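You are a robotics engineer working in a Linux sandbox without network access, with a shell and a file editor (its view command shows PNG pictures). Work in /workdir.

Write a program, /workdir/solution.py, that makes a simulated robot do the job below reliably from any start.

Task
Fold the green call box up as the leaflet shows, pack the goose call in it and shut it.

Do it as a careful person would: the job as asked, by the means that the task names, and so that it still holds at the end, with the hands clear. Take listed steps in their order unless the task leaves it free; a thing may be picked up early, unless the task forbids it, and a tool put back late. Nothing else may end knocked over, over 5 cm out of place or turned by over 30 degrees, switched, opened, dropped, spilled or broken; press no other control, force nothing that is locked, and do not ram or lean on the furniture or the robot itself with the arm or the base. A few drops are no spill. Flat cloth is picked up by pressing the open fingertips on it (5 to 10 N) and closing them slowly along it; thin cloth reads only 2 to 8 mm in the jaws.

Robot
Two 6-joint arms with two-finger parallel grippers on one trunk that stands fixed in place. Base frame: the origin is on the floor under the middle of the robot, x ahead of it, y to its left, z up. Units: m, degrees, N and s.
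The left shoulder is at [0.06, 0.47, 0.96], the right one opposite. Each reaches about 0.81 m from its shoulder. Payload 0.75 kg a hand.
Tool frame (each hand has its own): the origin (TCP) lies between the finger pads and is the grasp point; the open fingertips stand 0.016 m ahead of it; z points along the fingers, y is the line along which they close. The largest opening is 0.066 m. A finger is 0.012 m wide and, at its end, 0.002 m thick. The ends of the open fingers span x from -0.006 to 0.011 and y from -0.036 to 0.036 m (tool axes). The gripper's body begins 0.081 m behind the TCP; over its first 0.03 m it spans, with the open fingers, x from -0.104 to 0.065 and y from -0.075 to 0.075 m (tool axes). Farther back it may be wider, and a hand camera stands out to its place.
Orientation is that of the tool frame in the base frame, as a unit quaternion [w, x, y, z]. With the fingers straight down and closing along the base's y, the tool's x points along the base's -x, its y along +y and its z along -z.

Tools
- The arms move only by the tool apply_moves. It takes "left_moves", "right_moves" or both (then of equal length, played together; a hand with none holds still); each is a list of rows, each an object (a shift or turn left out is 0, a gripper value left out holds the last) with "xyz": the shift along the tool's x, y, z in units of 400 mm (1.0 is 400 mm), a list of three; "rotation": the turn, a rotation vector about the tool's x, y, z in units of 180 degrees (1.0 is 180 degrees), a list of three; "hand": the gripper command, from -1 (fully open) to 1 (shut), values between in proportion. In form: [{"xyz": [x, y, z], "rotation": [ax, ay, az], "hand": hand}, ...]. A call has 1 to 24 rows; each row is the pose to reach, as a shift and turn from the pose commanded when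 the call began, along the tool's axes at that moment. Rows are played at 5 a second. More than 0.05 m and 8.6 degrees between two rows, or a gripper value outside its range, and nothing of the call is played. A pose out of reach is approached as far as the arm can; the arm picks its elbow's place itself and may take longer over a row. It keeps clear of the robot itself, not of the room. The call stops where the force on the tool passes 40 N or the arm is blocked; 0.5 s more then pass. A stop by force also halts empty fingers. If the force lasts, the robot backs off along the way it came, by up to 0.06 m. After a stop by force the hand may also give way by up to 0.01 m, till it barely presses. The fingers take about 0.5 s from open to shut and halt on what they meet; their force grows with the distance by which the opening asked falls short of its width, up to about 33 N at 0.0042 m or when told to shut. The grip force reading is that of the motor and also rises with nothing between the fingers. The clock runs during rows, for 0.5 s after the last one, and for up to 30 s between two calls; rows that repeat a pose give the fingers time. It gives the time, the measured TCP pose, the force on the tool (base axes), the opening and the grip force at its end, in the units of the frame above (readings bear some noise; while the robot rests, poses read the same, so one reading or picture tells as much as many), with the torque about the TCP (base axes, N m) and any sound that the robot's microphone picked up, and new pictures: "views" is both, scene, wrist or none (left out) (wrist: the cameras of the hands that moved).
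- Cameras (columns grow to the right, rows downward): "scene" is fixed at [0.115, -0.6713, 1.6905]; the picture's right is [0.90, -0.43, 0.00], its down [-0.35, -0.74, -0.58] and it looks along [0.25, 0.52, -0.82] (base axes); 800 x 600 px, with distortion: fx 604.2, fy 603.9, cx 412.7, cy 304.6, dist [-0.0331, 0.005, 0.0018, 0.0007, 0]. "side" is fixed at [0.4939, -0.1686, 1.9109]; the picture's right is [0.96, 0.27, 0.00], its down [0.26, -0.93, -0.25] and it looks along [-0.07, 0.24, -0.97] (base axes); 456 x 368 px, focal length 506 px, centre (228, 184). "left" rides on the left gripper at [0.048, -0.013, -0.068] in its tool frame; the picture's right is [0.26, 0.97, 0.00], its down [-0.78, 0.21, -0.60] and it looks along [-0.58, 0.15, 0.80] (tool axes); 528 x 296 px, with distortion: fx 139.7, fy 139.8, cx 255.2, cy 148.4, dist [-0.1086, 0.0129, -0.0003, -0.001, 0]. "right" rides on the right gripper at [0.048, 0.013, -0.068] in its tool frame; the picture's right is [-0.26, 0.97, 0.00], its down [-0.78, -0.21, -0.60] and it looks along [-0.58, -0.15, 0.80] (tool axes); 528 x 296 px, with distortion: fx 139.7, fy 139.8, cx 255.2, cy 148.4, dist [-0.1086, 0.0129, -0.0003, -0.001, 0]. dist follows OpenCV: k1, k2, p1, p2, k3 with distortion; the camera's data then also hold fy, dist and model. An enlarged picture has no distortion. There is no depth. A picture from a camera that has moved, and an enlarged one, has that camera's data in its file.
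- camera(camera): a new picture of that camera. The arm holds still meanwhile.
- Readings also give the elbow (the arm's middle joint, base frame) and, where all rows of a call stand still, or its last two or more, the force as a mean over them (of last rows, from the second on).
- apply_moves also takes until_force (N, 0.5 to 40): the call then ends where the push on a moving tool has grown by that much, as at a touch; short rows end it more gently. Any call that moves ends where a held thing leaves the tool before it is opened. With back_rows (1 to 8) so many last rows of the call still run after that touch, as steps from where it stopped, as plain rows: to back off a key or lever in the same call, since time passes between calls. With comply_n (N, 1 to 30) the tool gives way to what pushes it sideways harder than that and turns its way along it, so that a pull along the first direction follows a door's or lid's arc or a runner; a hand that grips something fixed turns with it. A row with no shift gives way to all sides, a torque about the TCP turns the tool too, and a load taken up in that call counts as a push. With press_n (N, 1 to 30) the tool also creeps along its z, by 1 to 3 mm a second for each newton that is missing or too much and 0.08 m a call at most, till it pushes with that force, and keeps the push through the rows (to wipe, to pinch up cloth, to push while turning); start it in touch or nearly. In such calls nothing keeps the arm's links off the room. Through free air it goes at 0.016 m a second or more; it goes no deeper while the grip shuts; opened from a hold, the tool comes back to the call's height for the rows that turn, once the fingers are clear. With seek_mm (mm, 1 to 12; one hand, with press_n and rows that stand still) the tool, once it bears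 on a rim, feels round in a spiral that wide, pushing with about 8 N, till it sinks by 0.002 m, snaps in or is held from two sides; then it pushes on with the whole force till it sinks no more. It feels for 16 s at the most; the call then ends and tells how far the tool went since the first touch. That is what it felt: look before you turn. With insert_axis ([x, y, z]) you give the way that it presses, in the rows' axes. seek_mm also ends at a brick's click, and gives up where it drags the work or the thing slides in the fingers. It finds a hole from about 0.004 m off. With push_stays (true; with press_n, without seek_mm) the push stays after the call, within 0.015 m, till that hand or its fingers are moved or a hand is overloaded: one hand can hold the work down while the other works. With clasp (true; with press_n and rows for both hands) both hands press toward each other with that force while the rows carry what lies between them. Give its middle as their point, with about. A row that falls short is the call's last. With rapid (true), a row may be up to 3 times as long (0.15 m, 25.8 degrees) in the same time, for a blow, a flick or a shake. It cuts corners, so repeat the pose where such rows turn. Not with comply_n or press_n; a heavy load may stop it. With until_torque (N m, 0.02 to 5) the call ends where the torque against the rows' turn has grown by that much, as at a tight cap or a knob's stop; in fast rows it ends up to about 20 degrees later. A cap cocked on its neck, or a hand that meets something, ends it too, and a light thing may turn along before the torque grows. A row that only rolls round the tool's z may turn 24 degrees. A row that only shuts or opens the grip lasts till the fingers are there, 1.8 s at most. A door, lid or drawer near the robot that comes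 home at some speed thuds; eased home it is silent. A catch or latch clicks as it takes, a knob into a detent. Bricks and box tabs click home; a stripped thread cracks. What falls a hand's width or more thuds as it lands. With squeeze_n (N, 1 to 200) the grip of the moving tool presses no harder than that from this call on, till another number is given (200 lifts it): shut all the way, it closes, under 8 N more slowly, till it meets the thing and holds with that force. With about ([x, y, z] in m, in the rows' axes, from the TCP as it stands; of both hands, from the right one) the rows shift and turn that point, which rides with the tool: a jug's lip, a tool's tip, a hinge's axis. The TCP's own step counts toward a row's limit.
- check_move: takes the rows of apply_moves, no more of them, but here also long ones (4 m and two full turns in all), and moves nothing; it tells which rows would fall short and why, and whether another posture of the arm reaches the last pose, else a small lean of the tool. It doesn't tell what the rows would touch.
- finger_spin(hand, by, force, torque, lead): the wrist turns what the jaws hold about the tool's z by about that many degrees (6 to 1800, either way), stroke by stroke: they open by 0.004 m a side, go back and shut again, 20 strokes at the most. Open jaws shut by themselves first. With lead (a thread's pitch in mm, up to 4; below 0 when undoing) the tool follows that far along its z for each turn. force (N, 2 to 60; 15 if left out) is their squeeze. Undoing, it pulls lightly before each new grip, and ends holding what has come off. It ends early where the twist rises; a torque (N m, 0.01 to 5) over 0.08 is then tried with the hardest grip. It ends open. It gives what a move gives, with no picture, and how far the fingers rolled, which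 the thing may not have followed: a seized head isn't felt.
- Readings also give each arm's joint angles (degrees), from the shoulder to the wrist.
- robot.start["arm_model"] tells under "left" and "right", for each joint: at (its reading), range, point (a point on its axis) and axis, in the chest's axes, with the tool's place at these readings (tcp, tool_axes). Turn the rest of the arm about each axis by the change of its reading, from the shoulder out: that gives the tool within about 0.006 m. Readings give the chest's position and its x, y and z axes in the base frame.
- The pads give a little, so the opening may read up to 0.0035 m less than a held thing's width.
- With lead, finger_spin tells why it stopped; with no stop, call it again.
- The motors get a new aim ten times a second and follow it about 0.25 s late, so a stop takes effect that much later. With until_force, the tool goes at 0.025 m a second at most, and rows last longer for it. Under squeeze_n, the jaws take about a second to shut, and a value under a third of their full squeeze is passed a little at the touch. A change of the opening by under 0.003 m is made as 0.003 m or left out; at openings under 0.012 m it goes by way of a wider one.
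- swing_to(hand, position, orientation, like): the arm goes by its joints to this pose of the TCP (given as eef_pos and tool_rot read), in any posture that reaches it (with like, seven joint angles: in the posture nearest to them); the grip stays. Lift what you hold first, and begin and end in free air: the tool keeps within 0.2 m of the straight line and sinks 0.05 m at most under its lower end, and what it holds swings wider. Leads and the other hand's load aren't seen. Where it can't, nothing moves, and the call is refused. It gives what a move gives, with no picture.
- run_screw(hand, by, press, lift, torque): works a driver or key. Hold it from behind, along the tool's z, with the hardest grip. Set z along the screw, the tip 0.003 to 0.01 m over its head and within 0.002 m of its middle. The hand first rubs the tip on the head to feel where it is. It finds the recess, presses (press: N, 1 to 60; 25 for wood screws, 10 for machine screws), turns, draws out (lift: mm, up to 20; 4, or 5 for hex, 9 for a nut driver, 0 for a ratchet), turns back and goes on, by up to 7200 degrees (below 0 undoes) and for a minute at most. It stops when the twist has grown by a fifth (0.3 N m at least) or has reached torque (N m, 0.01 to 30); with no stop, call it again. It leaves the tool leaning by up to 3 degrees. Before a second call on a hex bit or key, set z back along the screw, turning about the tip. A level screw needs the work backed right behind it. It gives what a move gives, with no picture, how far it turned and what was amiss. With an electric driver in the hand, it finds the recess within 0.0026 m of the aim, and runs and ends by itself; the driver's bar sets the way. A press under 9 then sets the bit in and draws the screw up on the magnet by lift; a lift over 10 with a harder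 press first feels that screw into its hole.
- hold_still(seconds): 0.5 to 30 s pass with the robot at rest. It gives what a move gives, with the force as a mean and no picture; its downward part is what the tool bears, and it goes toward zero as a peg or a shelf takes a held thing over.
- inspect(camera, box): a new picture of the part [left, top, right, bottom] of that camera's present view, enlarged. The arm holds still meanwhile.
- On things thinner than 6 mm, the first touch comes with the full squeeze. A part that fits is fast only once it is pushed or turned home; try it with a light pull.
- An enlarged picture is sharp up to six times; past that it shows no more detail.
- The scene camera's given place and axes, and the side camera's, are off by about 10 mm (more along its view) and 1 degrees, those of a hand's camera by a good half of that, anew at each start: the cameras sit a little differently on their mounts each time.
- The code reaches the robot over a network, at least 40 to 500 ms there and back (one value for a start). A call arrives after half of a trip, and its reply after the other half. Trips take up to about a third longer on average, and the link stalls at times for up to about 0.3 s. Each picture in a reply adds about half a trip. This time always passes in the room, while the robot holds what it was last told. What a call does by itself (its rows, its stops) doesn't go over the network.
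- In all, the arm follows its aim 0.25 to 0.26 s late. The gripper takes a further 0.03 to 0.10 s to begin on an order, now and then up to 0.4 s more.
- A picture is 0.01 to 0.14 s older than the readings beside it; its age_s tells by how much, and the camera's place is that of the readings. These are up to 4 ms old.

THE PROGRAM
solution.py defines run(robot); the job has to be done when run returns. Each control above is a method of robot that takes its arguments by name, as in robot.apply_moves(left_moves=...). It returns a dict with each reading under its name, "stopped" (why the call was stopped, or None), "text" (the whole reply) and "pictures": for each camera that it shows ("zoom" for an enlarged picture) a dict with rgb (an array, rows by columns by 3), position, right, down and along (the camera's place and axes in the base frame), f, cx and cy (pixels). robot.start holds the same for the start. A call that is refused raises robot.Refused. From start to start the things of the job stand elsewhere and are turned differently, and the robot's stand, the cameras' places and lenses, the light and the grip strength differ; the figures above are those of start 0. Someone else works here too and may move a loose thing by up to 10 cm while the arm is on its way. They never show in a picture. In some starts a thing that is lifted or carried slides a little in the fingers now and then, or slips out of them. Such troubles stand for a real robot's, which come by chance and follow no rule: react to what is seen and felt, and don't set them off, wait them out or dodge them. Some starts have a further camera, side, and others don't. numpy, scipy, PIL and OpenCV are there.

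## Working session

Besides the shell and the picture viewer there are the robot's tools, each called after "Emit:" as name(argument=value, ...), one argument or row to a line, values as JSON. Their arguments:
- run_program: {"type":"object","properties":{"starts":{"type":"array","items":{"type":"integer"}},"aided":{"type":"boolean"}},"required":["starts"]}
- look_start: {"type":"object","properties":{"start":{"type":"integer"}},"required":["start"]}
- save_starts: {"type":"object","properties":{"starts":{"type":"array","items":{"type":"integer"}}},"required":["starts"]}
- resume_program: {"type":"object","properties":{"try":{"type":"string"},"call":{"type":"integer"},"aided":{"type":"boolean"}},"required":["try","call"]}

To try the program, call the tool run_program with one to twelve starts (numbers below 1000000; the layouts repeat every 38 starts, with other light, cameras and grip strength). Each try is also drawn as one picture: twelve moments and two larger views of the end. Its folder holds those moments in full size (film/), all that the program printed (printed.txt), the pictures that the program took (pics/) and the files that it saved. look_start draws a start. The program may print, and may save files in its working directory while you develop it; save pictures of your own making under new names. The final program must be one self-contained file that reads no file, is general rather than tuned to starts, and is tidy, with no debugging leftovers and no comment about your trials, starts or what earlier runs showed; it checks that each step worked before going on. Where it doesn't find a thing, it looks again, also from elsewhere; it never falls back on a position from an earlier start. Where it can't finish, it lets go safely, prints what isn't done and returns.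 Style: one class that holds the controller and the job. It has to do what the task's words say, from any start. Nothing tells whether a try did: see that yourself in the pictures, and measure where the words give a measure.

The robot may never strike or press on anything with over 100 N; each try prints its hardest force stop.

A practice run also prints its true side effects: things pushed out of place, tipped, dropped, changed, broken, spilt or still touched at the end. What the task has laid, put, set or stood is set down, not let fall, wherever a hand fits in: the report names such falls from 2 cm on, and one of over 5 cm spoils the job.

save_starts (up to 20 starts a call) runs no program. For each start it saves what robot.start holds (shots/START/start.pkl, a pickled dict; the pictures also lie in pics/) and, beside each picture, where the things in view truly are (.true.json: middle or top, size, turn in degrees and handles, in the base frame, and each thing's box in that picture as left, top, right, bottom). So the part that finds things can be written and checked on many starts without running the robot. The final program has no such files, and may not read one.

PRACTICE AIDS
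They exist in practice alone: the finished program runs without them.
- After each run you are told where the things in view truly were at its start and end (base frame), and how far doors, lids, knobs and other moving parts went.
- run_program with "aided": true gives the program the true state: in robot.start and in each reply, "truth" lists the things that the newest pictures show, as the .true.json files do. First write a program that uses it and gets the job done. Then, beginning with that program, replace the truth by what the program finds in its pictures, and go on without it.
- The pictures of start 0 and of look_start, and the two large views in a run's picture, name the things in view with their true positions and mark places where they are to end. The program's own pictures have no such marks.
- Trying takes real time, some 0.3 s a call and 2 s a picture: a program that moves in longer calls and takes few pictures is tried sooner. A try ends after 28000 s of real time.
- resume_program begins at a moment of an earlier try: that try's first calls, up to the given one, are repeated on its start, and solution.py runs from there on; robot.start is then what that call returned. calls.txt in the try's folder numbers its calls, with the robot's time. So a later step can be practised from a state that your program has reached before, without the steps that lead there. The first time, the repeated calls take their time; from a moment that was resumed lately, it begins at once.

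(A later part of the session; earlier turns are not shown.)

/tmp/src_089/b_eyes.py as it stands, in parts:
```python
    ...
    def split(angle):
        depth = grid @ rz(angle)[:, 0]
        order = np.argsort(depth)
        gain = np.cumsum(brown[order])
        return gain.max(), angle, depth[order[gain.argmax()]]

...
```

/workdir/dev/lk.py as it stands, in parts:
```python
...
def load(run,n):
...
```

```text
truly, at the end (base frame, m): green call box middle [0.356, 0.018, 0.741], turned -90.0 degrees; green call box left wall top middle [0.355, 0.114, 0.802], turned to 92.1 degrees (shut 90.0, open 0.0); green call box right wall top middle [0.357, -0.077, 0.802], turned to 93.9 degrees (shut 90.0, open 0.0); green call box left outer wall middle [0.355, 0.117, 0.772], turned to 89.6 degrees (shut 90.0, open 0.0); green call box right outer wall middle [0.357, -0.08, 0.772], turned to 89.6 degrees (shut 90.0, open 0.0); green call box left inner wall middle [0.356, 0.11, 0.773], turned to 87.2 degrees (shut 90.0, open 0.0); green call box right inner wall middle [0.357, -0.073, 0.772], turned to 85.4 degrees (shut 90.0, open 0.0); green call box lid middle [0.356, 0.018, 0.8], turned to 91.5 degrees (shut 90.0, open 0.0); green call box front wall middle [0.304, 0.018, 0.772], turned to 89.2 degrees (shut 90.0, open 0.0); green call box back wall middle [0.407, 0.019, 0.772], turned to 91.2 degrees (shut 90.0, open 0.0)
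truly, parts that move: green call box right inner wall turns from 90 (shut) to 0 (open) degrees: -0 at the start, -0.1 to 108.1 on the way, 85.4 at the end; green call box right wall top turns from 90 (shut) to 0 (open) degrees: -0 at the start, -0 to 98.8 on the way, 93.9 at the end; green call box right back ear turns from 90 (shut) to 0 (open) degrees: 0 at the start, -29.5 to 161.5 on the way, 89.4 at the end; green call box right outer wall turns from 90 (shut) to 0 (open) degrees: -0 at the start, -0.1 to 90.6 on the way, 89.6 at the end; green call box left outer wall turns from 90 (shut) to 0 (open) degrees: -0 at the start, -0 to 90.8 on the way, 89.6 at the end; green call box left back ear turns from 90 (shut) to 0 (open) degrees: 0 at the start, -29.5 to 161.6 on the way, 89.7 at the end; green call box right lid wing turns from 90 (shut) to 0 (open) degrees: 0 at the start, -0.8 to 162.7 on the way, 95.9 at the end; green call box back wall turns from 90 (shut) to 0 (open) degrees: -0 at the start, -0.3 to 148.6 on the way, 91.2 at the end
The box is folded, packed and shut.

start 154: the program ran to its end; ended at 737 s after 372 calls; force stops 0; side effects: none; picture: runs/089_start154/film.png
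truly, at the start (base frame, m): green call box middle [0.263, 0.156, 0.741], turned -91.0 degrees; goose call middle [0.381, -0.222, 0.756], turned -96.0 degrees; green call box inside top [0.267, 0.156, 0.743], turned -91.0 degrees; green call box left lid wing middle [0.427, 0.263, 0.741], turned to 0.0 degrees (shut 90.0, open 0.0); green call box left back ear middle [0.345, 0.272, 0.741], turned to 0.0 degrees (shut 90.0, open 0.0); green call box lid middle [0.425, 0.153, 0.741], turned to -0.0 degrees (shut 90.0, open 0.0); green call box tuck flap middle [0.502, 0.152, 0.741], turned to -0.0 degrees (shut 90.0, open 0.0); green call box right inner wall middle [0.26, -0.04, 0.741], turned to -0.0 degrees (shut 90.0, open 0.0); green call box right wall top middle [0.26, -0.007, 0.741], turned to -0.0 degrees (shut 90.0, open 0.0); green call box back wall middle [0.345, 0.155, 0.741], turned to -0.0 degrees (shut 90.0, open 0.0); green call box left wall top middle [0.266, 0.319, 0.741], turned to -0.0 degrees (shut 90.0, open 0.0); green call box left outer wall middle [0.265, 0.285, 0.741], turned to -0.0 degrees (shut 90.0, open 0.0); green call box left inner wall middle [0.266, 0.352, 0.741], turned to -0.0 degrees (shut 90.0, open 0.0); green call box right back ear middle [0.342, 0.037, 0.741], turned to 0.0 degrees (shut 90.0, open 0.0); green call box right outer wall middle [0.261, 0.027, 0.741], turned to -0.0 degrees (shut 90.0, open 0.0); green call box right lid wing middle [0.424, 0.044, 0.741], turned to 0.0 degrees (shut 90.0, open 0.0)
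truly, at the end (base frame, m): green call box right wall top middle [0.357, -0.078, 0.802], turned to 93.4 degrees (shut 90.0, open 0.0); green call box left wall top middle [0.357, 0.112, 0.802], turned to 91.9 degrees (shut 90.0, open 0.0); green call box right outer wall middle [0.357, -0.082, 0.772], turned to 89.6 degrees (shut 90.0, open 0.0); green call box left outer wall middle [0.357, 0.115, 0.772], turned to 89.6 degrees (shut 90.0, open 0.0); green call box right inner wall middle [0.357, -0.075, 0.772], turned to 86.0 degrees (shut 90.0, open 0.0); green call box left lid wing middle [0.358, 0.103, 0.778], turned to 91.0 degrees (shut 90.0, open 0.0); green call box left inner wall middle [0.357, 0.108, 0.773], turned to 87.4 degrees (shut 90.0, open 0.0); green call box lid middle [0.357, 0.017, 0.8], turned to 91.5 degrees (shut 90.0, open 0.0); green call box front wall middle [0.305, 0.017, 0.772], turned to 89.2 degrees (shut 90.0, open 0.0); green call box back wall middle [0.408, 0.017, 0.772], turned to 91.2 degrees (shut 90.0, open 0.0); leaflet middle [0.69, 0.152, 0.873], turned -86.0 degrees
truly, parts that move: green call box left lid wing turns from 90 (shut) to 0 (open) degrees: 0 at the start, 0 to 160.3 on the way, 91 at the end; green call box left back ear turns from 90 (shut) to 0 (open) degrees: 0 at the start, -36.9 to 161.6 on the way, 89.6 at the end; green call box lid turns from 90 (shut) to 0 (open) degrees: -0 at the start, -92.4 to 91.5 on the way, 91.5 at the end; green call box tuck flap turns from 90 (shut) to 0 (open) degrees: -0 at the start, -2.3 to 126.3 on the way, 88.1 at the end; green call box right inner wall turns from 90 (shut) to 0 (open) degrees: -0 at the start, -0 to 107.2 on the way, 86 at the end; green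 call box right wall top turns from 90 (shut) to 0 (open) degrees: -0 at the start, -0.3 to 98.8 on the way, 93.4 at the end; green call box back wall turns from 90 (shut) to 0 (open) degrees: -0 at the start, -0.4 to 150.3 on the way, 91.2 at the end; green call box left wall top turns from 90 (shut) to 0 (open) degrees: -0 at the start, -0.1 to 98.1 on the way, 91.9 at the end
The box is folded, packed and shut.

start 155: the program ran to its end; ended at 690 s after 343 calls; force stops 0; side effects: none; picture: runs/089_start155/film.png
truly, at the start (base frame, m): green call box middle [0.311, 0.081, 0.742], turned -67.0 degrees; goose call middle [0.415, -0.133, 0.757], turned 36.0 degrees; green call box inside top [0.315, 0.083, 0.743], turned -67.0 degrees; green call box right inner wall middle [0.389, -0.098, 0.741], turned to -0.0 degrees (shut 90.0, open 0.0); green call box right wall top middle [0.376, -0.068, 0.741], turned to -0.0 degrees (shut 90.0, open 0.0); green call box right outer wall middle [0.362, -0.037, 0.742], turned to -0.0 degrees (shut 90.0, open 0.0); green call box right front ear middle [0.284, -0.058, 0.742], turned to -0.0 degrees (shut 90.0, open 0.0); green call box right back ear middle [0.432, 0.005, 0.741], turned to 0.0 degrees (shut 90.0, open 0.0); green call box left back ear middle [0.339, 0.221, 0.741], turned to 0.0 degrees (shut 90.0, open 0.0); green call box left lid wing middle [0.417, 0.246, 0.741], turned to 0.0 degrees (shut 90.0, open 0.0); green call box left outer wall middle [0.26, 0.2, 0.742], turned to -0.0 degrees (shut 90.0, open 0.0); green call box left wall top middle [0.247, 0.231, 0.742], turned to -0.0 degrees (shut 90.0, open 0.0); green call box right lid wing middle [0.504, 0.045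, 0.741], turned to 0.0 degrees (shut 90.0, open 0.0); green call box left inner wall middle [0.234, 0.261, 0.742], turned to -0.0 degrees (shut 90.0, open 0.0); green call box back wall middle [0.387, 0.114, 0.741], turned to 0.0 degrees (shut 90.0, open 0.0); green call box lid middle [0.461, 0.146, 0.741], turned to -0.0 degrees (shut 90.0, open 0.0)
truly, at the end (base frame, m): green call box left wall top middle [0.356, 0.112, 0.802], turned to 91.4 degrees (shut 90.0, open 0.0); green call box right wall top middle [0.356, -0.078, 0.802], turned to 93.3 degrees (shut 90.0, open 0.0); green call box left outer wall middle [0.356, 0.115, 0.772], turned to 89.5 degrees (shut 90.0, open 0.0); green call box right outer wall middle [0.356, -0.082, 0.772], turned to 89.6 degrees (shut 90.0, open 0.0); green call box left inner wall middle [0.356, 0.108, 0.773], turned to 87.9 degrees (shut 90.0, open 0.0); green call box right inner wall middle [0.356, -0.075, 0.772], turned to 86.0 degrees (shut 90.0, open 0.0); green call box lid middle [0.357, 0.017, 0.8], turned to 91.5 degrees (shut 90.0, open 0.0); green call box front wall middle [0.304, 0.017, 0.772], turned to 89.2 degrees (shut 90.0, open 0.0); green call box tuck flap middle [0.307, 0.017, 0.771], turned to 88.1 degrees (shut 90.0, open 0.0); green call box back wall middle [0.407, 0.017, 0.772], turned to 91.2 degrees (shut 90.0, open 0.0); leaflet middle [0.732, 0.081, 0.873], turned -84.0 degrees
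truly, parts that move: green call box right inner wall turns from 90 (shut) to 0 (open) degrees: -0 at the start, -0 to 107.9 on the way, 86 at the end; green call box right wall top turns from 90 (shut) to 0 (open) degrees: -0 at the start, -0.1 to 98.8 on the way, 93.3 at the end; green call box right outer wall turns from 90 (shut) to 0 (open) degrees: -0 at the start, -0 to 90.6 on the way, 89.6 at the end; green call box right front ear turns from 90 (shut) to 0 (open) degrees: -0 at the start, -53.7 to 172 on the way, 89.8 at the end; green call box right back ear turns from 90 (shut) to 0 (open) degrees: 0 at the start, -24.8 to 163.5 on the way, 89.7 at the end; green call box left back ear turns from 90 (shut) to 0 (open) degrees: 0 at the start, -24.8 to 163.4 on the way, 89.5 at the end; green call box left lid wing turns from 90 (shut) to 0 (open) degrees: 0 at the start, 0 to 165.3 on the way, 95.8 at the end; green call box left outer wall turns from 90 (shut) to 0 (open) degrees: -0 at the start, -0 to 90.8 on the way, 89.5 at the end
The box is folded, packed and shut.

start 156: the program ran to its end; ended at 746 s after 361 calls; force stops 0; side effects: none; picture: runs/089_start156/film.png
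truly, at the start (base frame, m): green call box middle [0.356, 0.152, 0.741], turned -93.0 degrees; goose call middle [0.412, -0.194, 0.756], turned 89.0 degrees; green call box inside top [0.36, 0.152, 0.743], turned -93.0 degrees; green call box right inner wall middle [0.348, -0.044, 0.741], turned to -0.0 degrees (shut 90.0, open 0.0); green call box right wall top middle [0.349, -0.011, 0.741], turned to -0.0 degrees (shut 90.0, open 0.0); green call box right outer wall middle [0.351, 0.023, 0.741], turned to -0.0 degrees (shut 90.0, open 0.0); green call box right front ear middle [0.271, 0.038, 0.741], turned to -0.0 degrees (shut 90.0, open 0.0); green call box right back ear middle [0.432, 0.031, 0.741], turned to 0.0 degrees (shut 90.0, open 0.0); green call box left inner wall middle [0.365, 0.348, 0.741], turned to -0.0 degrees (shut 90.0, open 0.0); green call box left back ear middle [0.442, 0.266, 0.741], turned to 0.0 degrees (shut 90.0, open 0.0); green call box left wall top middle [0.363, 0.315, 0.741], turned to -0.0 degrees (shut 90.0, open 0.0); green call box left outer wall middle [0.362, 0.281, 0.741], turned to -0.0 degrees (shut 90.0, open 0.0); green call box right lid wing middle [0.514, 0.036, 0.741], turned to 0.0 degrees (shut 90.0, open 0.0); green call box left lid wing middle [0.523, 0.254, 0.741], turned to 0.0 degrees (shut 90.0, open 0.0); green call box left front ear middle [0.281, 0.273, 0.741], turned to -0.0 degrees (shut 90.0, open 0.0); green call box front wall middle [0.275, 0.155, 0.741], turned to -0.0 degrees (shut 90.0, open 0.0)
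truly, at the end (base frame, m): green call box right wall top middle [0.356, -0.084, 0.802], turned to 93.1 degrees (shut 90.0, open 0.0); green call box left wall top middle [0.358, 0.107, 0.802], turned to 91.0 degrees (shut 90.0, open 0.0); green call box right outer wall middle [0.355, -0.087, 0.772], turned to 89.6 degrees (shut 90.0, open 0.0); green call box left outer wall middle [0.358, 0.11, 0.772], turned to 89.6 degrees (shut 90.0, open 0.0); green call box right inner wall middle [0.356, -0.08, 0.772], turned to 86.2 degrees (shut 90.0, open 0.0); green call box right lid wing middle [0.357, -0.073, 0.778], turned to 95.8 degrees (shut 90.0, open 0.0); green call box left inner wall middle [0.358, 0.103, 0.773], turned to 88.3 degrees (shut 90.0, open 0.0); green call box left lid wing middle [0.36, 0.096, 0.778], turned to 95.5 degrees (shut 90.0, open 0.0); green call box lid middle [0.357, 0.012, 0.8], turned to 91.5 degrees (shut 90.0, open 0.0); green call box front wall middle [0.305, 0.012, 0.772], turned to 89.2 degrees (shut 90.0, open 0.0); green call box back wall middle [0.408, 0.011, 0.772], turned to 91.2 degrees (shut 90.0, open 0.0)
truly, parts that move: green call box right inner wall turns from 90 (shut) to 0 (open) degrees: -0 at the start, -0.1 to 109.6 on the way, 86.2 at the end; green call box right wall top turns from 90 (shut) to 0 (open) degrees: -0 at the start, -0.1 to 98.8 on the way, 93.1 at the end; green call box right outer wall turns from 90 (shut) to 0 (open) degrees: -0 at the start, -0 to 90.6 on the way, 89.6 at the end; green call box right front ear turns from 90 (shut) to 0 (open) degrees: -0 at the start, -27.8 to 172 on the way, 89.5 at the end; green call box right back ear turns from 90 (shut) to 0 (open) degrees: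 0 at the start, -31.7 to 165.1 on the way, 89.5 at the end; green call box left inner wall turns from 90 (shut) to 0 (open) degrees: -0 at the start, -0 to 107.8 on the way, 88.3 at the end; green call box left back ear turns from 90 (shut) to 0 (open) degrees: 0 at the start, -31.7 to 165 on the way, 89.7 at the end; green call box left wall top turns from 90 (shut) to 0 (open) degrees: -0 at the start, -0 to 95.6 on the way, 91 at the end
The box is folded, packed and shut.
```

View /workdir/runs/089_start147/film.png

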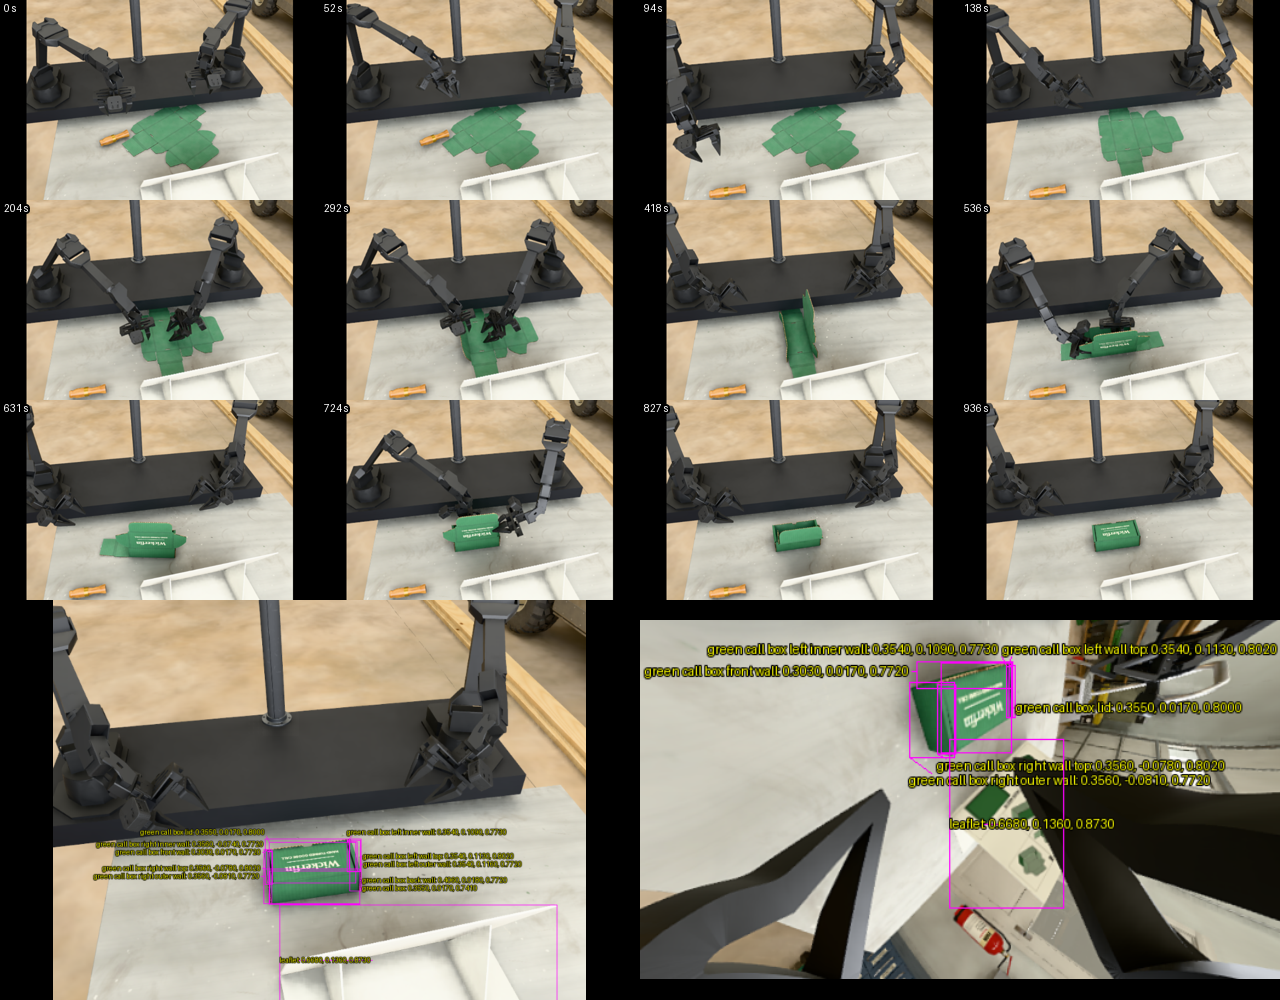

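```bash
cd /workdir && cp solution.py /tmp/solution_089.py && ls runs/089_start147 runs/089_start147/film && ls runs/089_start147/pics | tail -24 | tr '\n' ' ' && tail -5 runs/089_start147/calls.txt | cut -c1-200
```

```text
runs/089_start147:
calls.txt
film
film.png
pics
printed.txt
solution.py

runs/089_start147/film:
00_0s.png
01_52s.png
02_94s.png
03_138s.png
04_204s.png
05_292s.png
06_418s.png
07_536s.png
08_631s.png
09_724s.png
10_827s.png
11_936s.png
410_scene.json 410_scene.png 413_right.json 413_right.png 415_right.json 415_right.png 422_left.json 422_left.png 423_right.json 423_right.png 424_side.json 424_side.png 425_scene.json 425_scene.png 428_right.json 428_right.png 455_left.json 455_left.png 456_right.json 456_right.png 457_side.json 457_side.png 458_scene.json 458_scene.png 413 933.8 s apply_moves
414 934.1 s camera
415 934.7 s camera
416 935.2 s camera
417 935.6 s camera
```

```bash
cd /workdir && cat > dev/ends.py <<'P'
import sys,glob,cv2,numpy as np
T=[]
for d in sorted(glob.glob('runs/%s*'%sys.argv[1])):
    R=sorted(glob.glob(d+'/pics/*_right.png')); Lf=sorted(glob.glob(d+'/pics/*_left.png'))
    a=cv2.resize(cv2.imread(R[-2])[:220,90:440],(280,176)); b=cv2.resize(cv2.imread(Lf[-1])[:165,130:392],(200,126))
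    b=np.vstack([b,np.zeros((50,200,3),np.uint8)]); cv2.putText(b,d.split('start')[1],(5,162),0,0.9,(255,255,255),2)
    T.append(np.hstack([a,b]))
while len(T)%3: T.append(0*T[0])
cv2.imwrite('/tmp/ends_%s.png'%sys.argv[1],np.vstack([np.hstack(T[i:i+3]) for i in range(0,len(T),3)]))
P
python3 dev/ends.py 089
```

```text
(no output)
```

View /tmp/ends_089.png

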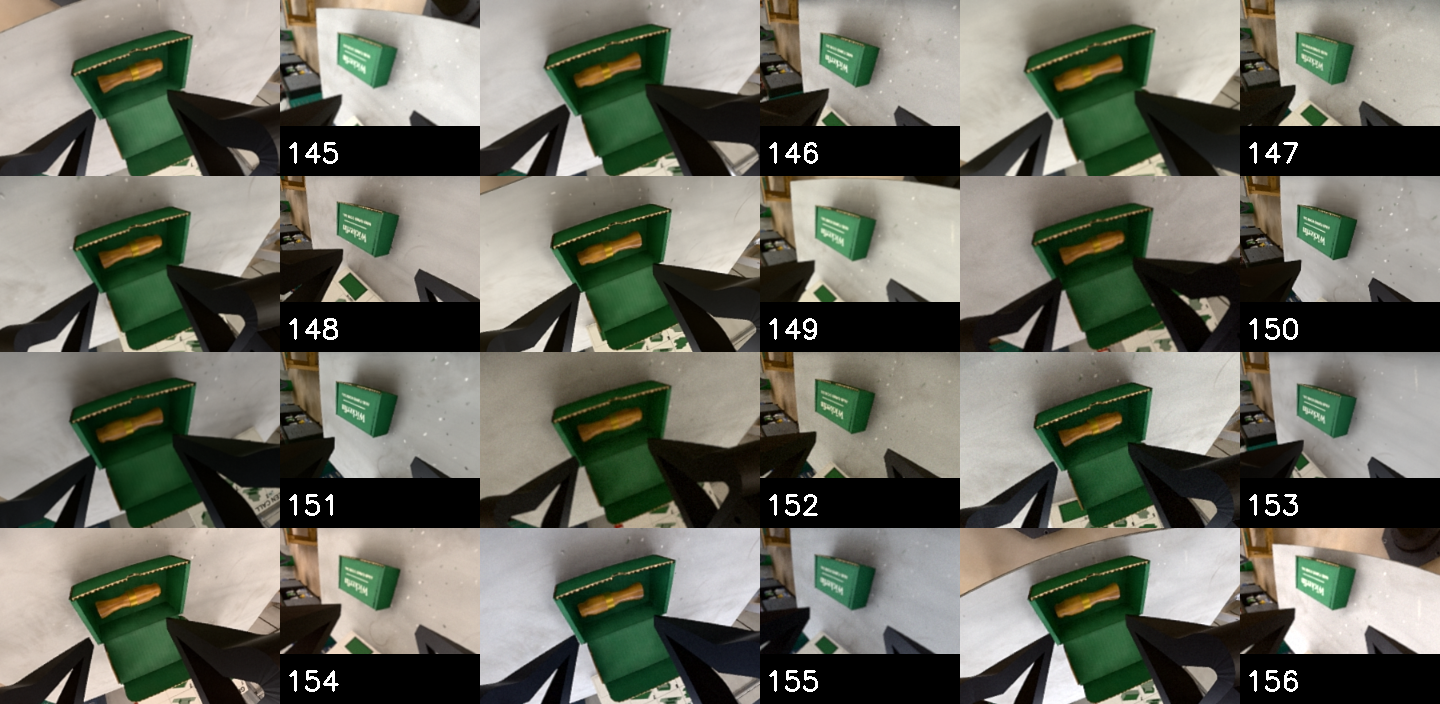

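```bash
cd /workdir && python3 -c "
import random; random.seed(5)
print([38*random.randrange(30,26000)+l for l in range(5,31)])"; for d in runs/089*; do echo -n "$(basename $d | cut -c10-):$(ls $d/pics | grep -c side.png) "; done; echo; python3 - <<'P'
import pickle,glob
print([d.split('/')[1] for d in glob.glob('shots/*/start.pkl') if 'side' not in pickle.load(open(d,'rb'))['pictures']], len(glob.glob('shots/*/start.pkl')))
P
```

```text
[776763, 319206, 924775, 447572, 860861, 922422, 813021, 661136, 37253, 580920, 967343, 311236, 809227, 65720, 196441, 142102, 464077, 585222, 308165, 475252, 678211, 128124, 715795, 311628, 17471, 911612]
145:21 146:23 147:25 148:21 149:21 150:23 151:20 152:21 153:22 154:22 155:21 156:21 
[] 38
```

Emit:
run_program(
  starts=[776763,924775,860861,813021,37253,967343,809227,196441,464077,308165,128124,715795],
)

```text
start 776763: the program ran to its end; ended at 781 s after 377 calls; force stops 1, the hardest at 40 N; side effects: none; picture: runs/090_start776763/film.png
truly, at the start (base frame, m): green call box middle [0.363, 0.003, 0.741], turned -84.0 degrees; goose call middle [0.444, -0.218, 0.756], turned 47.0 degrees; green call box inside top [0.367, 0.003, 0.743], turned -84.0 degrees; green call box left outer wall middle [0.349, 0.131, 0.742], turned to 0.0 degrees (shut 90.0, open 0.0); green call box left wall top middle [0.345, 0.164, 0.742], turned to -0.0 degrees (shut 90.0, open 0.0); green call box left front ear middle [0.27, 0.111, 0.741], turned to -0.0 degrees (shut 90.0, open 0.0); green call box left inner wall middle [0.341, 0.197, 0.742], turned to -0.0 degrees (shut 90.0, open 0.0); green call box left back ear middle [0.43, 0.128, 0.741], turned to 0.0 degrees (shut 90.0, open 0.0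); green call box front wall middle [0.282, -0.006, 0.741], turned to 0.0 degrees (shut 90.0, open 0.0); green call box back wall middle [0.445, 0.012, 0.741], turned to -0.0 degrees (shut 90.0, open 0.0); green call box left lid wing middle [0.512, 0.129, 0.741], turned to 0.0 degrees (shut 90.0, open 0.0); green call box lid middle [0.524, 0.02, 0.741], turned to -0.0 degrees (shut 90.0, open 0.0); green call box right inner wall middle [0.384, -0.192, 0.741], turned to -0.0 degrees (shut 90.0, open 0.0); green call box right wall top middle [0.381, -0.159, 0.741], turned to -0.0 degrees (shut 90.0, open 0.0); green call box right front ear middle [0.296, -0.123, 0.741], turned to -0.0 degrees (shut 90.0, open 0.0); green call box right outer wall middle [0.377, -0.126, 0.741], turned to -0.0 degrees (shut 90.0, open 0.0)
truly, at the end (base frame, m): green call box middle [0.358, 0.016, 0.741], turned -90.0 degrees; green call box right wall top middle [0.359, -0.079, 0.802], turned to 93.5 degrees (shut 90.0, open 0.0); green call box left wall top middle [0.357, 0.111, 0.802], turned to 91.9 degrees (shut 90.0, open 0.0); green call box right outer wall middle [0.359, -0.083, 0.772], turned to 89.6 degrees (shut 90.0, open 0.0); green call box left outer wall middle [0.357, 0.114, 0.772], turned to 89.6 degrees (shut 90.0, open 0.0); green call box right inner wall middle [0.359, -0.076, 0.772], turned to 85.8 degrees (shut 90.0, open 0.0); green call box left inner wall middle [0.357, 0.107, 0.773], turned to 87.4 degrees (shut 90.0, open 0.0); green call box lid middle [0.358, 0.016, 0.8], turned to 91.5 degrees (shut 90.0, open 0.0); green call box front wall middle [0.306, 0.015, 0.772], turned to 89.2 degrees (shut 90.0, open 0.0)
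truly, parts that move: green call box left outer wall turns from 90 (shut) to 0 (open) degrees: 0 at the start, 0 to 90.8 on the way, 89.6 at the end; green call box left wall top turns from 90 (shut) to 0 (open) degrees: -0 at the start, -0.1 to 98.5 on the way, 91.9 at the end; green call box left front ear turns from 90 (shut) to 0 (open) degrees: -0 at the start, -30.9 to 172 on the way, 89.6 at the end; green call box left inner wall turns from 90 (shut) to 0 (open) degrees: -0 at the start, -0.1 to 109.1 on the way, 87.4 at the end; green call box left back ear turns from 90 (shut) to 0 (open) degrees: 0 at the start, -31.5 to 163.8 on the way, 89.5 at the end; green call box front wall turns from 90 (shut) to 0 (open) degrees: 0 at the start, 0 to 149.2 on the way, 89.2 at the end; green call box back wall turns from 90 (shut) to 0 (open) degrees: -0 at the start, -0.3 to 149 on the way, 91.2 at the end; green call box left lid wing turns from 90 (shut) to 0 (open) degrees: 0 at the start, -0.3 to 163 on the way, 96 at the end
The box is folded, packed and shut.

start 924775: the program ran to its end; ended at 731 s after 355 calls; force stops 2, the hardest at 40 N; side effects: none; picture: runs/090_start924775/film.png
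truly, at the start (base frame, m): green call box middle [0.353, 0.168, 0.741], turned -74.0 degrees; goose call middle [0.483, -0.144, 0.756], turned 145.0 degrees; green call box inside top [0.357, 0.169, 0.743], turned -74.0 degrees; green call box left back ear middle [0.398, 0.303, 0.741], turned to 0.0 degrees (shut 90.0, open 0.0); green call box left outer wall middle [0.317, 0.292, 0.741], turned to -0.0 degrees (shut 90.0, open 0.0); green call box left wall top middle [0.308, 0.324, 0.741], turned to -0.0 degrees (shut 90.0, open 0.0); green call box back wall middle [0.432, 0.19, 0.741], turned to -0.0 degrees (shut 90.0, open 0.0); green call box left inner wall middle [0.299, 0.356, 0.741], turned to -0.0 degrees (shut 90.0, open 0.0); green call box left lid wing middle [0.479, 0.317, 0.741], turned to 0.0 degrees (shut 90.0, open 0.0); green call box left front ear middle [0.243, 0.259, 0.741], turned to -0.0 degrees (shut 90.0, open 0.0); green call box lid middle [0.509, 0.212, 0.741], turned to -0.0 degrees (shut 90.0, open 0.0); green call box front wall middle [0.274, 0.145, 0.741], turned to 0.0 degrees (shut 90.0, open 0.0); green call box right back ear middle [0.462, 0.077, 0.741], turned to 0.0 degrees (shut 90.0, open 0.0); green call box tuck flap middle [0.583, 0.233, 0.741], turned to -0.0 degrees (shut 90.0, open 0.0); green call box right front ear middle [0.307, 0.033, 0.741], turned to -0.0 degrees (shut 90.0, open 0.0); green call box right outer wall middle [0.388, 0.044, 0.741], turned to -0.0 degrees (shut 90.0, open 0.0)
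truly, at the end (base frame, m): green call box middle [0.355, 0.016, 0.741], turned -90.0 degrees; green call box right wall top middle [0.355, -0.079, 0.802], turned to 92.3 degrees (shut 90.0, open 0.0); green call box left wall top middle [0.354, 0.111, 0.802], turned to 91.2 degrees (shut 90.0, open 0.0); green call box right outer wall middle [0.355, -0.082, 0.772], turned to 89.6 degrees (shut 90.0, open 0.0); green call box left outer wall middle [0.354, 0.115, 0.772], turned to 89.5 degrees (shut 90.0, open 0.0); green call box right inner wall middle [0.355, -0.075, 0.773], turned to 87.1 degrees (shut 90.0, open 0.0); green call box left inner wall middle [0.354, 0.107, 0.773], turned to 88.1 degrees (shut 90.0, open 0.0); green call box lid middle [0.355, 0.016, 0.8], turned to 91.5 degrees (shut 90.0, open 0.0); green call box front wall middle [0.303, 0.016, 0.772], turned to 89.2 degrees (shut 90.0, open 0.0); green call box tuck flap middle [0.306, 0.016, 0.771], turned to 88.1 degrees (shut 90.0, open 0.0); green call box back wall middle [0.406, 0.016, 0.772], turned to 91.2 degrees (shut 90.0, open 0.0); leaflet middle [0.726, 0.239, 0.873], turned -85.0 degrees
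truly, parts that move: green call box left back ear turns from 90 (shut) to 0 (open) degrees: 0 at the start, -28.2 to 164.2 on the way, 89.4 at the end; green call box left outer wall turns from 90 (shut) to 0 (open) degrees: -0 at the start, -0 to 90.8 on the way, 89.5 at the end; green call box left wall top turns from 90 (shut) to 0 (open) degrees: -0 at the start, -0.1 to 95.9 on the way, 91.2 at the end; green call box back wall turns from 90 (shut) to 0 (open) degrees: -0 at the start, -0.2 to 148.3 on the way, 91.2 at the end; green call box left inner wall turns from 90 (shut) to 0 (open) degrees: -0 at the start, -0.1 to 107.5 on the way, 88.1 at the end; green call box left lid wing turns from 90 (shut) to 0 (open) degrees: 0 at the start, 0 to 163.1 on the way, 96 at the end; green call box left front ear turns from 90 (shut) to 0 (open) degrees: -0 at the start, -29.3 to 172 on the way, 89.5 at the end; green call box lid turns from 90 (shut) to 0 (open) degrees: -0 at the start, -92.2 to 91.5 on the way, 91.5 at the end
The box is folded, packed and shut.

start 860861: the program ran to its end; ended at 795 s after 405 calls; force stops 4, the hardest at 40 N; side effects: none; picture: runs/090_start860861/film.png
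truly, at the start (base frame, m): green call box middle [0.337, 0.189, 0.741], turned -90.0 degrees; goose call middle [0.398, -0.058, 0.756], turned 23.0 degrees; green call box inside top [0.341, 0.189, 0.743], turned -90.0 degrees; green call box right inner wall middle [0.337, -0.007, 0.741], turned to -0.0 degrees (shut 90.0, open 0.0); green call box right wall top middle [0.337, 0.026, 0.741], turned to -0.0 degrees (shut 90.0, open 0.0); green call box right outer wall middle [0.337, 0.06, 0.741], turned to -0.0 degrees (shut 90.0, open 0.0); green call box right back ear middle [0.418, 0.072, 0.741], turned to 0.0 degrees (shut 90.0, open 0.0); green call box right front ear middle [0.257, 0.072, 0.741], turned to -0.0 degrees (shut 90.0, open 0.0); green call box left inner wall middle [0.337, 0.385, 0.741], turned to -0.0 degrees (shut 90.0, open 0.0); green call box right lid wing middle [0.5, 0.08, 0.741], turned to 0.0 degrees (shut 90.0, open 0.0); green call box left wall top middle [0.337, 0.352, 0.741], turned to -0.0 degrees (shut 90.0, open 0.0); green call box left back ear middle [0.418, 0.307, 0.741], turned to 0.0 degrees (shut 90.0, open 0.0); green call box left outer wall middle [0.337, 0.318, 0.741], turned to -0.0 degrees (shut 90.0, open 0.0); green call box back wall middle [0.419, 0.189, 0.741], turned to -0.0 degrees (shut 90.0, open 0.0); green call box left lid wing middle [0.5, 0.299, 0.741], turned to 0.0 degrees (shut 90.0, open 0.0); green call box front wall middle [0.256, 0.189, 0.741], turned to 0.0 degrees (shut 90.0, open 0.0)
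truly, at the end (base frame, m): green call box right wall top middle [0.35, -0.079, 0.802], turned to 92.7 degrees (shut 90.0, open 0.0); green call box left wall top middle [0.35, 0.112, 0.802], turned to 91.3 degrees (shut 90.0, open 0.0); green call box right outer wall middle [0.35, -0.082, 0.772], turned to 89.6 degrees (shut 90.0, open 0.0); green call box left outer wall middle [0.35, 0.115, 0.772], turned to 89.6 degrees (shut 90.0, open 0.0); green call box right inner wall middle [0.35, -0.075, 0.773], turned to 86.6 degrees (shut 90.0, open 0.0); green call box left inner wall middle [0.35, 0.108, 0.773], turned to 88.0 degrees (shut 90.0, open 0.0); green call box lid middle [0.351, 0.016, 0.8], turned to 91.5 degrees (shut 90.0, open 0.0); green call box front wall middle [0.298, 0.017, 0.772], turned to 89.2 degrees (shut 90.0, open 0.0)
truly, parts that move: green call box right inner wall turns from 90 (shut) to 0 (open) degrees: -0 at the start, -0 to 107.2 on the way, 86.6 at the end; green call box right wall top turns from 90 (shut) to 0 (open) degrees: -0 at the start, -0.1 to 98.7 on the way, 92.7 at the end; green call box right outer wall turns from 90 (shut) to 0 (open) degrees: -0 at the start, -0 to 90.7 on the way, 89.6 at the end; green call box right back ear turns from 90 (shut) to 0 (open) degrees: 0 at the start, -35.5 to 166.2 on the way, 90 at the end; green call box right front ear turns from 90 (shut) to 0 (open) degrees: -0 at the start, -26.6 to 172 on the way, 89.8 at the end; green call box left inner wall turns from 90 (shut) to 0 (open) degrees: -0 at the start, -0.1 to 108 on the way, 88 at the end; green call box right lid wing turns from 90 (shut) to 0 (open) degrees: 0 at the start, -0.1 to 165.1 on the way, 95.8 at the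 end; green call box left wall top turns from 90 (shut) to 0 (open) degrees: -0 at the start, -0.1 to 97.8 on the way, 91.3 at the end
The box is folded, packed and shut.

start 813021: the program ran to its end; ended at 689 s after 353 calls; force stops 0; side effects: none; picture: runs/090_start813021/film.png
truly, at the start (base frame, m): green call box middle [0.317, 0.086, 0.741], turned -76.0 degrees; goose call middle [0.582, -0.177, 0.756], turned -105.0 degrees; green call box inside top [0.32, 0.087, 0.743], turned -76.0 degrees; green call box back wall middle [0.396, 0.105, 0.741], turned to -0.0 degrees (shut 90.0, open 0.0); green call box left outer wall middle [0.286, 0.211, 0.741], turned to -0.0 degrees (shut 90.0, open 0.0); green call box left back ear middle [0.367, 0.219, 0.741], turned to 0.0 degrees (shut 90.0, open 0.0); green call box front wall middle [0.237, 0.067, 0.741], turned to 0.0 degrees (shut 90.0, open 0.0); green call box left wall top middle [0.278, 0.244, 0.741], turned to -0.0 degrees (shut 90.0, open 0.0); green call box left front ear middle [0.211, 0.181, 0.741], turned to -0.0 degrees (shut 90.0, open 0.0); green call box lid middle [0.474, 0.124, 0.741], turned to -0.0 degrees (shut 90.0, open 0.0); green call box left lid wing middle [0.449, 0.23, 0.741], turned to 0.0 degrees (shut 90.0, open 0.0); green call box left inner wall middle [0.27, 0.276, 0.741], turned to -0.0 degrees (shut 90.0, open 0.0); green call box right back ear middle [0.423, -0.009, 0.741], turned to 0.0 degrees (shut 90.0, open 0.0); green call box right outer wall middle [0.347, -0.04, 0.741], turned to -0.0 degrees (shut 90.0, open 0.0); green call box right front ear middle [0.266, -0.047, 0.741], turned to -0.0 degrees (shut 90.0, open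 0.0); green call box right lid wing middle [0.5, 0.018, 0.741], turned to 0.0 degrees (shut 90.0, open 0.0)
truly, at the end (base frame, m): green call box right wall top middle [0.346, -0.071, 0.802], turned to 91.2 degrees (shut 90.0, open 0.0); green call box left wall top middle [0.349, 0.119, 0.802], turned to 91.3 degrees (shut 90.0, open 0.0); green call box right outer wall middle [0.346, -0.075, 0.772], turned to 89.6 degrees (shut 90.0, open 0.0); green call box left outer wall middle [0.349, 0.122, 0.772], turned to 89.5 degrees (shut 90.0, open 0.0); green call box right inner wall middle [0.346, -0.067, 0.773], turned to 88.1 degrees (shut 90.0, open 0.0); green call box left inner wall middle [0.349, 0.115, 0.773], turned to 88.0 degrees (shut 90.0, open 0.0); green call box lid middle [0.348, 0.024, 0.8], turned to 91.5 degrees (shut 90.0, open 0.0); green call box front wall middle [0.296, 0.025, 0.772], turned to 89.2 degrees (shut 90.0, open 0.0); leaflet middle [0.761, 0.222, 0.873], turned -78.0 degrees
truly, parts that move: green call box back wall turns from 90 (shut) to 0 (open) degrees: -0 at the start, -0.4 to 148.5 on the way, 91.2 at the end; green call box left outer wall turns from 90 (shut) to 0 (open) degrees: -0 at the start, -0 to 90.8 on the way, 89.5 at the end; green call box left back ear turns from 90 (shut) to 0 (open) degrees: 0 at the start, -28.9 to 162.3 on the way, 89.4 at the end; green call box front wall turns from 90 (shut) to 0 (open) degrees: 0 at the start, 0 to 148.5 on the way, 89.2 at the end; green call box left wall top turns from 90 (shut) to 0 (open) degrees: -0 at the start, -0.1 to 96.9 on the way, 91.3 at the end; green call box left front ear turns from 90 (shut) to 0 (open) degrees: -0 at the start, -27.8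 to 172 on the way, 89.4 at the end; green call box lid turns from 90 (shut) to 0 (open) degrees: -0 at the start, -91.5 to 91.5 on the way, 91.5 at the end; green call box left lid wing turns from 90 (shut) to 0 (open) degrees: 0 at the start, 0 to 161 on the way, 94.8 at the end
The box is folded, packed and shut.

start 37253: the program ran to its end; ended at 749 s after 366 calls; force stops 0; side effects: none; picture: runs/090_start37253/film.png
truly, at the start (base frame, m): green call box middle [0.351, 0.12, 0.741], turned -97.0 degrees; goose call middle [0.479, -0.119, 0.756], turned -165.0 degrees; green call box inside top [0.355, 0.119, 0.743], turned -97.0 degrees; green call box right inner wall middle [0.326, -0.074, 0.741], turned to -0.0 degrees (shut 90.0, open 0.0); green call box right wall top middle [0.33, -0.042, 0.741], turned to -0.0 degrees (shut 90.0, open 0.0); green call box right outer wall middle [0.335, -0.008, 0.741], turned to -0.0 degrees (shut 90.0, open 0.0); green call box right back ear middle [0.416, -0.007, 0.741], turned to 0.0 degrees (shut 90.0, open 0.0); green call box right front ear middle [0.256, 0.013, 0.741], turned to -0.0 degrees (shut 90.0, open 0.0); green call box right lid wing middle [0.498, -0.009, 0.741], turned to 0.0 degrees (shut 90.0, open 0.0); green call box left outer wall middle [0.367, 0.248, 0.741], turned to -0.0 degrees (shut 90.0, open 0.0); green call box left wall top middle [0.371, 0.281, 0.741], turned to -0.0 degrees (shut 90.0, open 0.0); green call box left front ear middle [0.286, 0.246, 0.741], turned to -0.0 degrees (shut 90.0, open 0.0); green call box back wall middle [0.432, 0.109, 0.741], turned to -0.0 degrees (shut 90.0, open 0.0); green call box left inner wall middle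 [0.375, 0.314, 0.741], turned to -0.0 degrees (shut 90.0, open 0.0); green call box left back ear middle [0.445, 0.226, 0.741], turned to 0.0 degrees (shut 90.0, open 0.0); green call box front wall middle [0.27, 0.13, 0.741], turned to -0.0 degrees (shut 90.0, open 0.0)
truly, at the end (base frame, m): green call box middle [0.36, 0.02, 0.741], turned -90.0 degrees; green call box right wall top middle [0.359, -0.075, 0.802], turned to 93.9 degrees (shut 90.0, open 0.0); green call box left wall top middle [0.36, 0.115, 0.802], turned to 91.9 degrees (shut 90.0, open 0.0); green call box right outer wall middle [0.359, -0.079, 0.772], turned to 89.6 degrees (shut 90.0, open 0.0); green call box left outer wall middle [0.36, 0.119, 0.772], turned to 89.6 degrees (shut 90.0, open 0.0); green call box right inner wall middle [0.359, -0.071, 0.772], turned to 85.4 degrees (shut 90.0, open 0.0); green call box left inner wall middle [0.36, 0.111, 0.773], turned to 87.5 degrees (shut 90.0, open 0.0); green call box lid middle [0.36, 0.02, 0.8], turned to 91.5 degrees (shut 90.0, open 0.0); green call box front wall middle [0.308, 0.02, 0.772], turned to 89.2 degrees (shut 90.0, open 0.0)
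truly, parts that move: green call box right inner wall turns from 90 (shut) to 0 (open) degrees: -0 at the start, -0.1 to 107 on the way, 85.4 at the end; green call box right wall top turns from 90 (shut) to 0 (open) degrees: -0 at the start, -0.1 to 98.3 on the way, 93.9 at the end; green call box right outer wall turns from 90 (shut) to 0 (open) degrees: -0 at the start, -0.1 to 90.6 on the way, 89.6 at the end; green call box right back ear turns from 90 (shut) to 0 (open) degrees: 0 at the start, -28 to 163.1 on the way, 90.1 at the end; green call box right front ear turns from 90 (shut) to 0 (open) degrees: -0 at the start, -30.6 to 172 on the way, 89.8 at the end; green call box right lid wing turns from 90 (shut) to 0 (open) degrees: 0 at the start, -0.6 to 164.3 on the way, 95.6 at the end; green call box left outer wall turns from 90 (shut) to 0 (open) degrees: -0 at the start, -1.1 to 90.8 on the way, 89.6 at the end; green call box left wall top turns from 90 (shut) to 0 (open) degrees: -0 at the start, -0.2 to 97.3 on the way, 91.9 at the end
The box is folded, packed and shut.

start 967343: the program ran to its end; ended at 696 s after 365 calls; force stops 1, the hardest at 40 N; side effects: none; picture: runs/090_start967343/film.png
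truly, at the start (base frame, m): green call box middle [0.23, 0.05, 0.741], turned -93.0 degrees; goose call middle [0.315, -0.258, 0.756], turned -122.0 degrees; green call box inside top [0.234, 0.049, 0.743], turned -93.0 degrees; green call box back wall middle [0.312, 0.046, 0.741], turned to -0.0 degrees (shut 90.0, open 0.0); green call box lid middle [0.393, 0.042, 0.741], turned to -0.0 degrees (shut 90.0, open 0.0); green call box left back ear middle [0.316, 0.163, 0.741], turned to 0.0 degrees (shut 90.0, open 0.0); green call box left lid wing middle [0.398, 0.151, 0.741], turned to 0.0 degrees (shut 90.0, open 0.0); green call box tuck flap middle [0.469, 0.038, 0.741], turned to -0.0 degrees (shut 90.0, open 0.0); green call box left outer wall middle [0.236, 0.178, 0.741], turned to -0.0 degrees (shut 90.0, open 0.0); green call box left wall top middle [0.238, 0.212, 0.741], turned to -0.0 degrees (shut 90.0, open 0.0); green call box right lid wing middle [0.388, -0.067, 0.741], turned to 0.0 degrees (shut 90.0, open 0.0); green call box right back ear middle [0.305, -0.072, 0.741], turned to 0.0 degrees (shut 90.0, open 0.0); green call box left inner wall middle [0.24, 0.245, 0.741], turned to -0.0 degrees (shut 90.0, open 0.0); green call box front wall middle [0.149, 0.053, 0.741], turned to 0.0 degrees (shut 90.0, open 0.0); green call box left front ear middle [0.155, 0.171, 0.741], turned to -0.0 degrees (shut 90.0, open 0.0); green call box right outer wall middle [0.224, -0.079, 0.741], turned to -0.0 degrees (shut 90.0, open 0.0)
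truly, at the end (base frame, m): green call box right wall top middle [0.362, -0.074, 0.802], turned to 93.4 degrees (shut 90.0, open 0.0); green call box left wall top middle [0.357, 0.116, 0.802], turned to 91.4 degrees (shut 90.0, open 0.0); green call box right outer wall middle [0.362, -0.077, 0.772], turned to 89.6 degrees (shut 90.0, open 0.0); green call box left outer wall middle [0.357, 0.12, 0.772], turned to 89.6 degrees (shut 90.0, open 0.0); green call box right lid wing middle [0.363, -0.064, 0.778], turned to 94.9 degrees (shut 90.0, open 0.0); green call box right inner wall middle [0.362, -0.07, 0.772], turned to 85.9 degrees (shut 90.0, open 0.0); green call box left inner wall middle [0.357, 0.112, 0.773], turned to 87.9 degrees (shut 90.0, open 0.0); green call box lid middle [0.36, 0.021, 0.8], turned to 91.5 degrees (shut 90.0, open 0.0); green call box front wall middle [0.307, 0.02, 0.772], turned to 89.2 degrees (shut 90.0, open 0.0); green call box back wall middle [0.41, 0.022, 0.772], turned to 91.2 degrees (shut 90.0, open 0.0); leaflet middle [0.686, 0.022, 0.873], turned -85.0 degrees
truly, parts that move: green call box back wall turns from 90 (shut) to 0 (open) degrees: -0 at the start, -0.3 to 150 on the way, 91.2 at the end; green call box lid turns from 90 (shut) to 0 (open) degrees: -0 at the start, -92 to 91.5 on the way, 91.5 at the end; green call box left back ear turns from 90 (shut) to 0 (open) degrees: 0 at the start, -36 to 166.3 on the way, 89.6 at the end; green call box left lid wing turns from 90 (shut) to 0 (open) degrees: 0 at the start, 0 to 161.9 on the way, 95.1 at the end; green call box tuck flap turns from 90 (shut) to 0 (open) degrees: -0 at the start, -0 to 126.2 on the way, 88.1 at the end; green call box left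 outer wall turns from 90 (shut) to 0 (open) degrees: -0 at the start, -0 to 90.8 on the way, 89.6 at the end; green call box left wall top turns from 90 (shut) to 0 (open) degrees: -0 at the start, -0.1 to 98.2 on the way, 91.4 at the end; green call box right lid wing turns from 90 (shut) to 0 (open) degrees: 0 at the start, 0 to 161 on the way, 94.9 at the end
The box is folded, packed and shut.

start 809227: the program ran to its end; ended at 723 s after 372 calls; force stops 1, the hardest at 40 N; side effects: none; picture: runs/090_start809227/film.png
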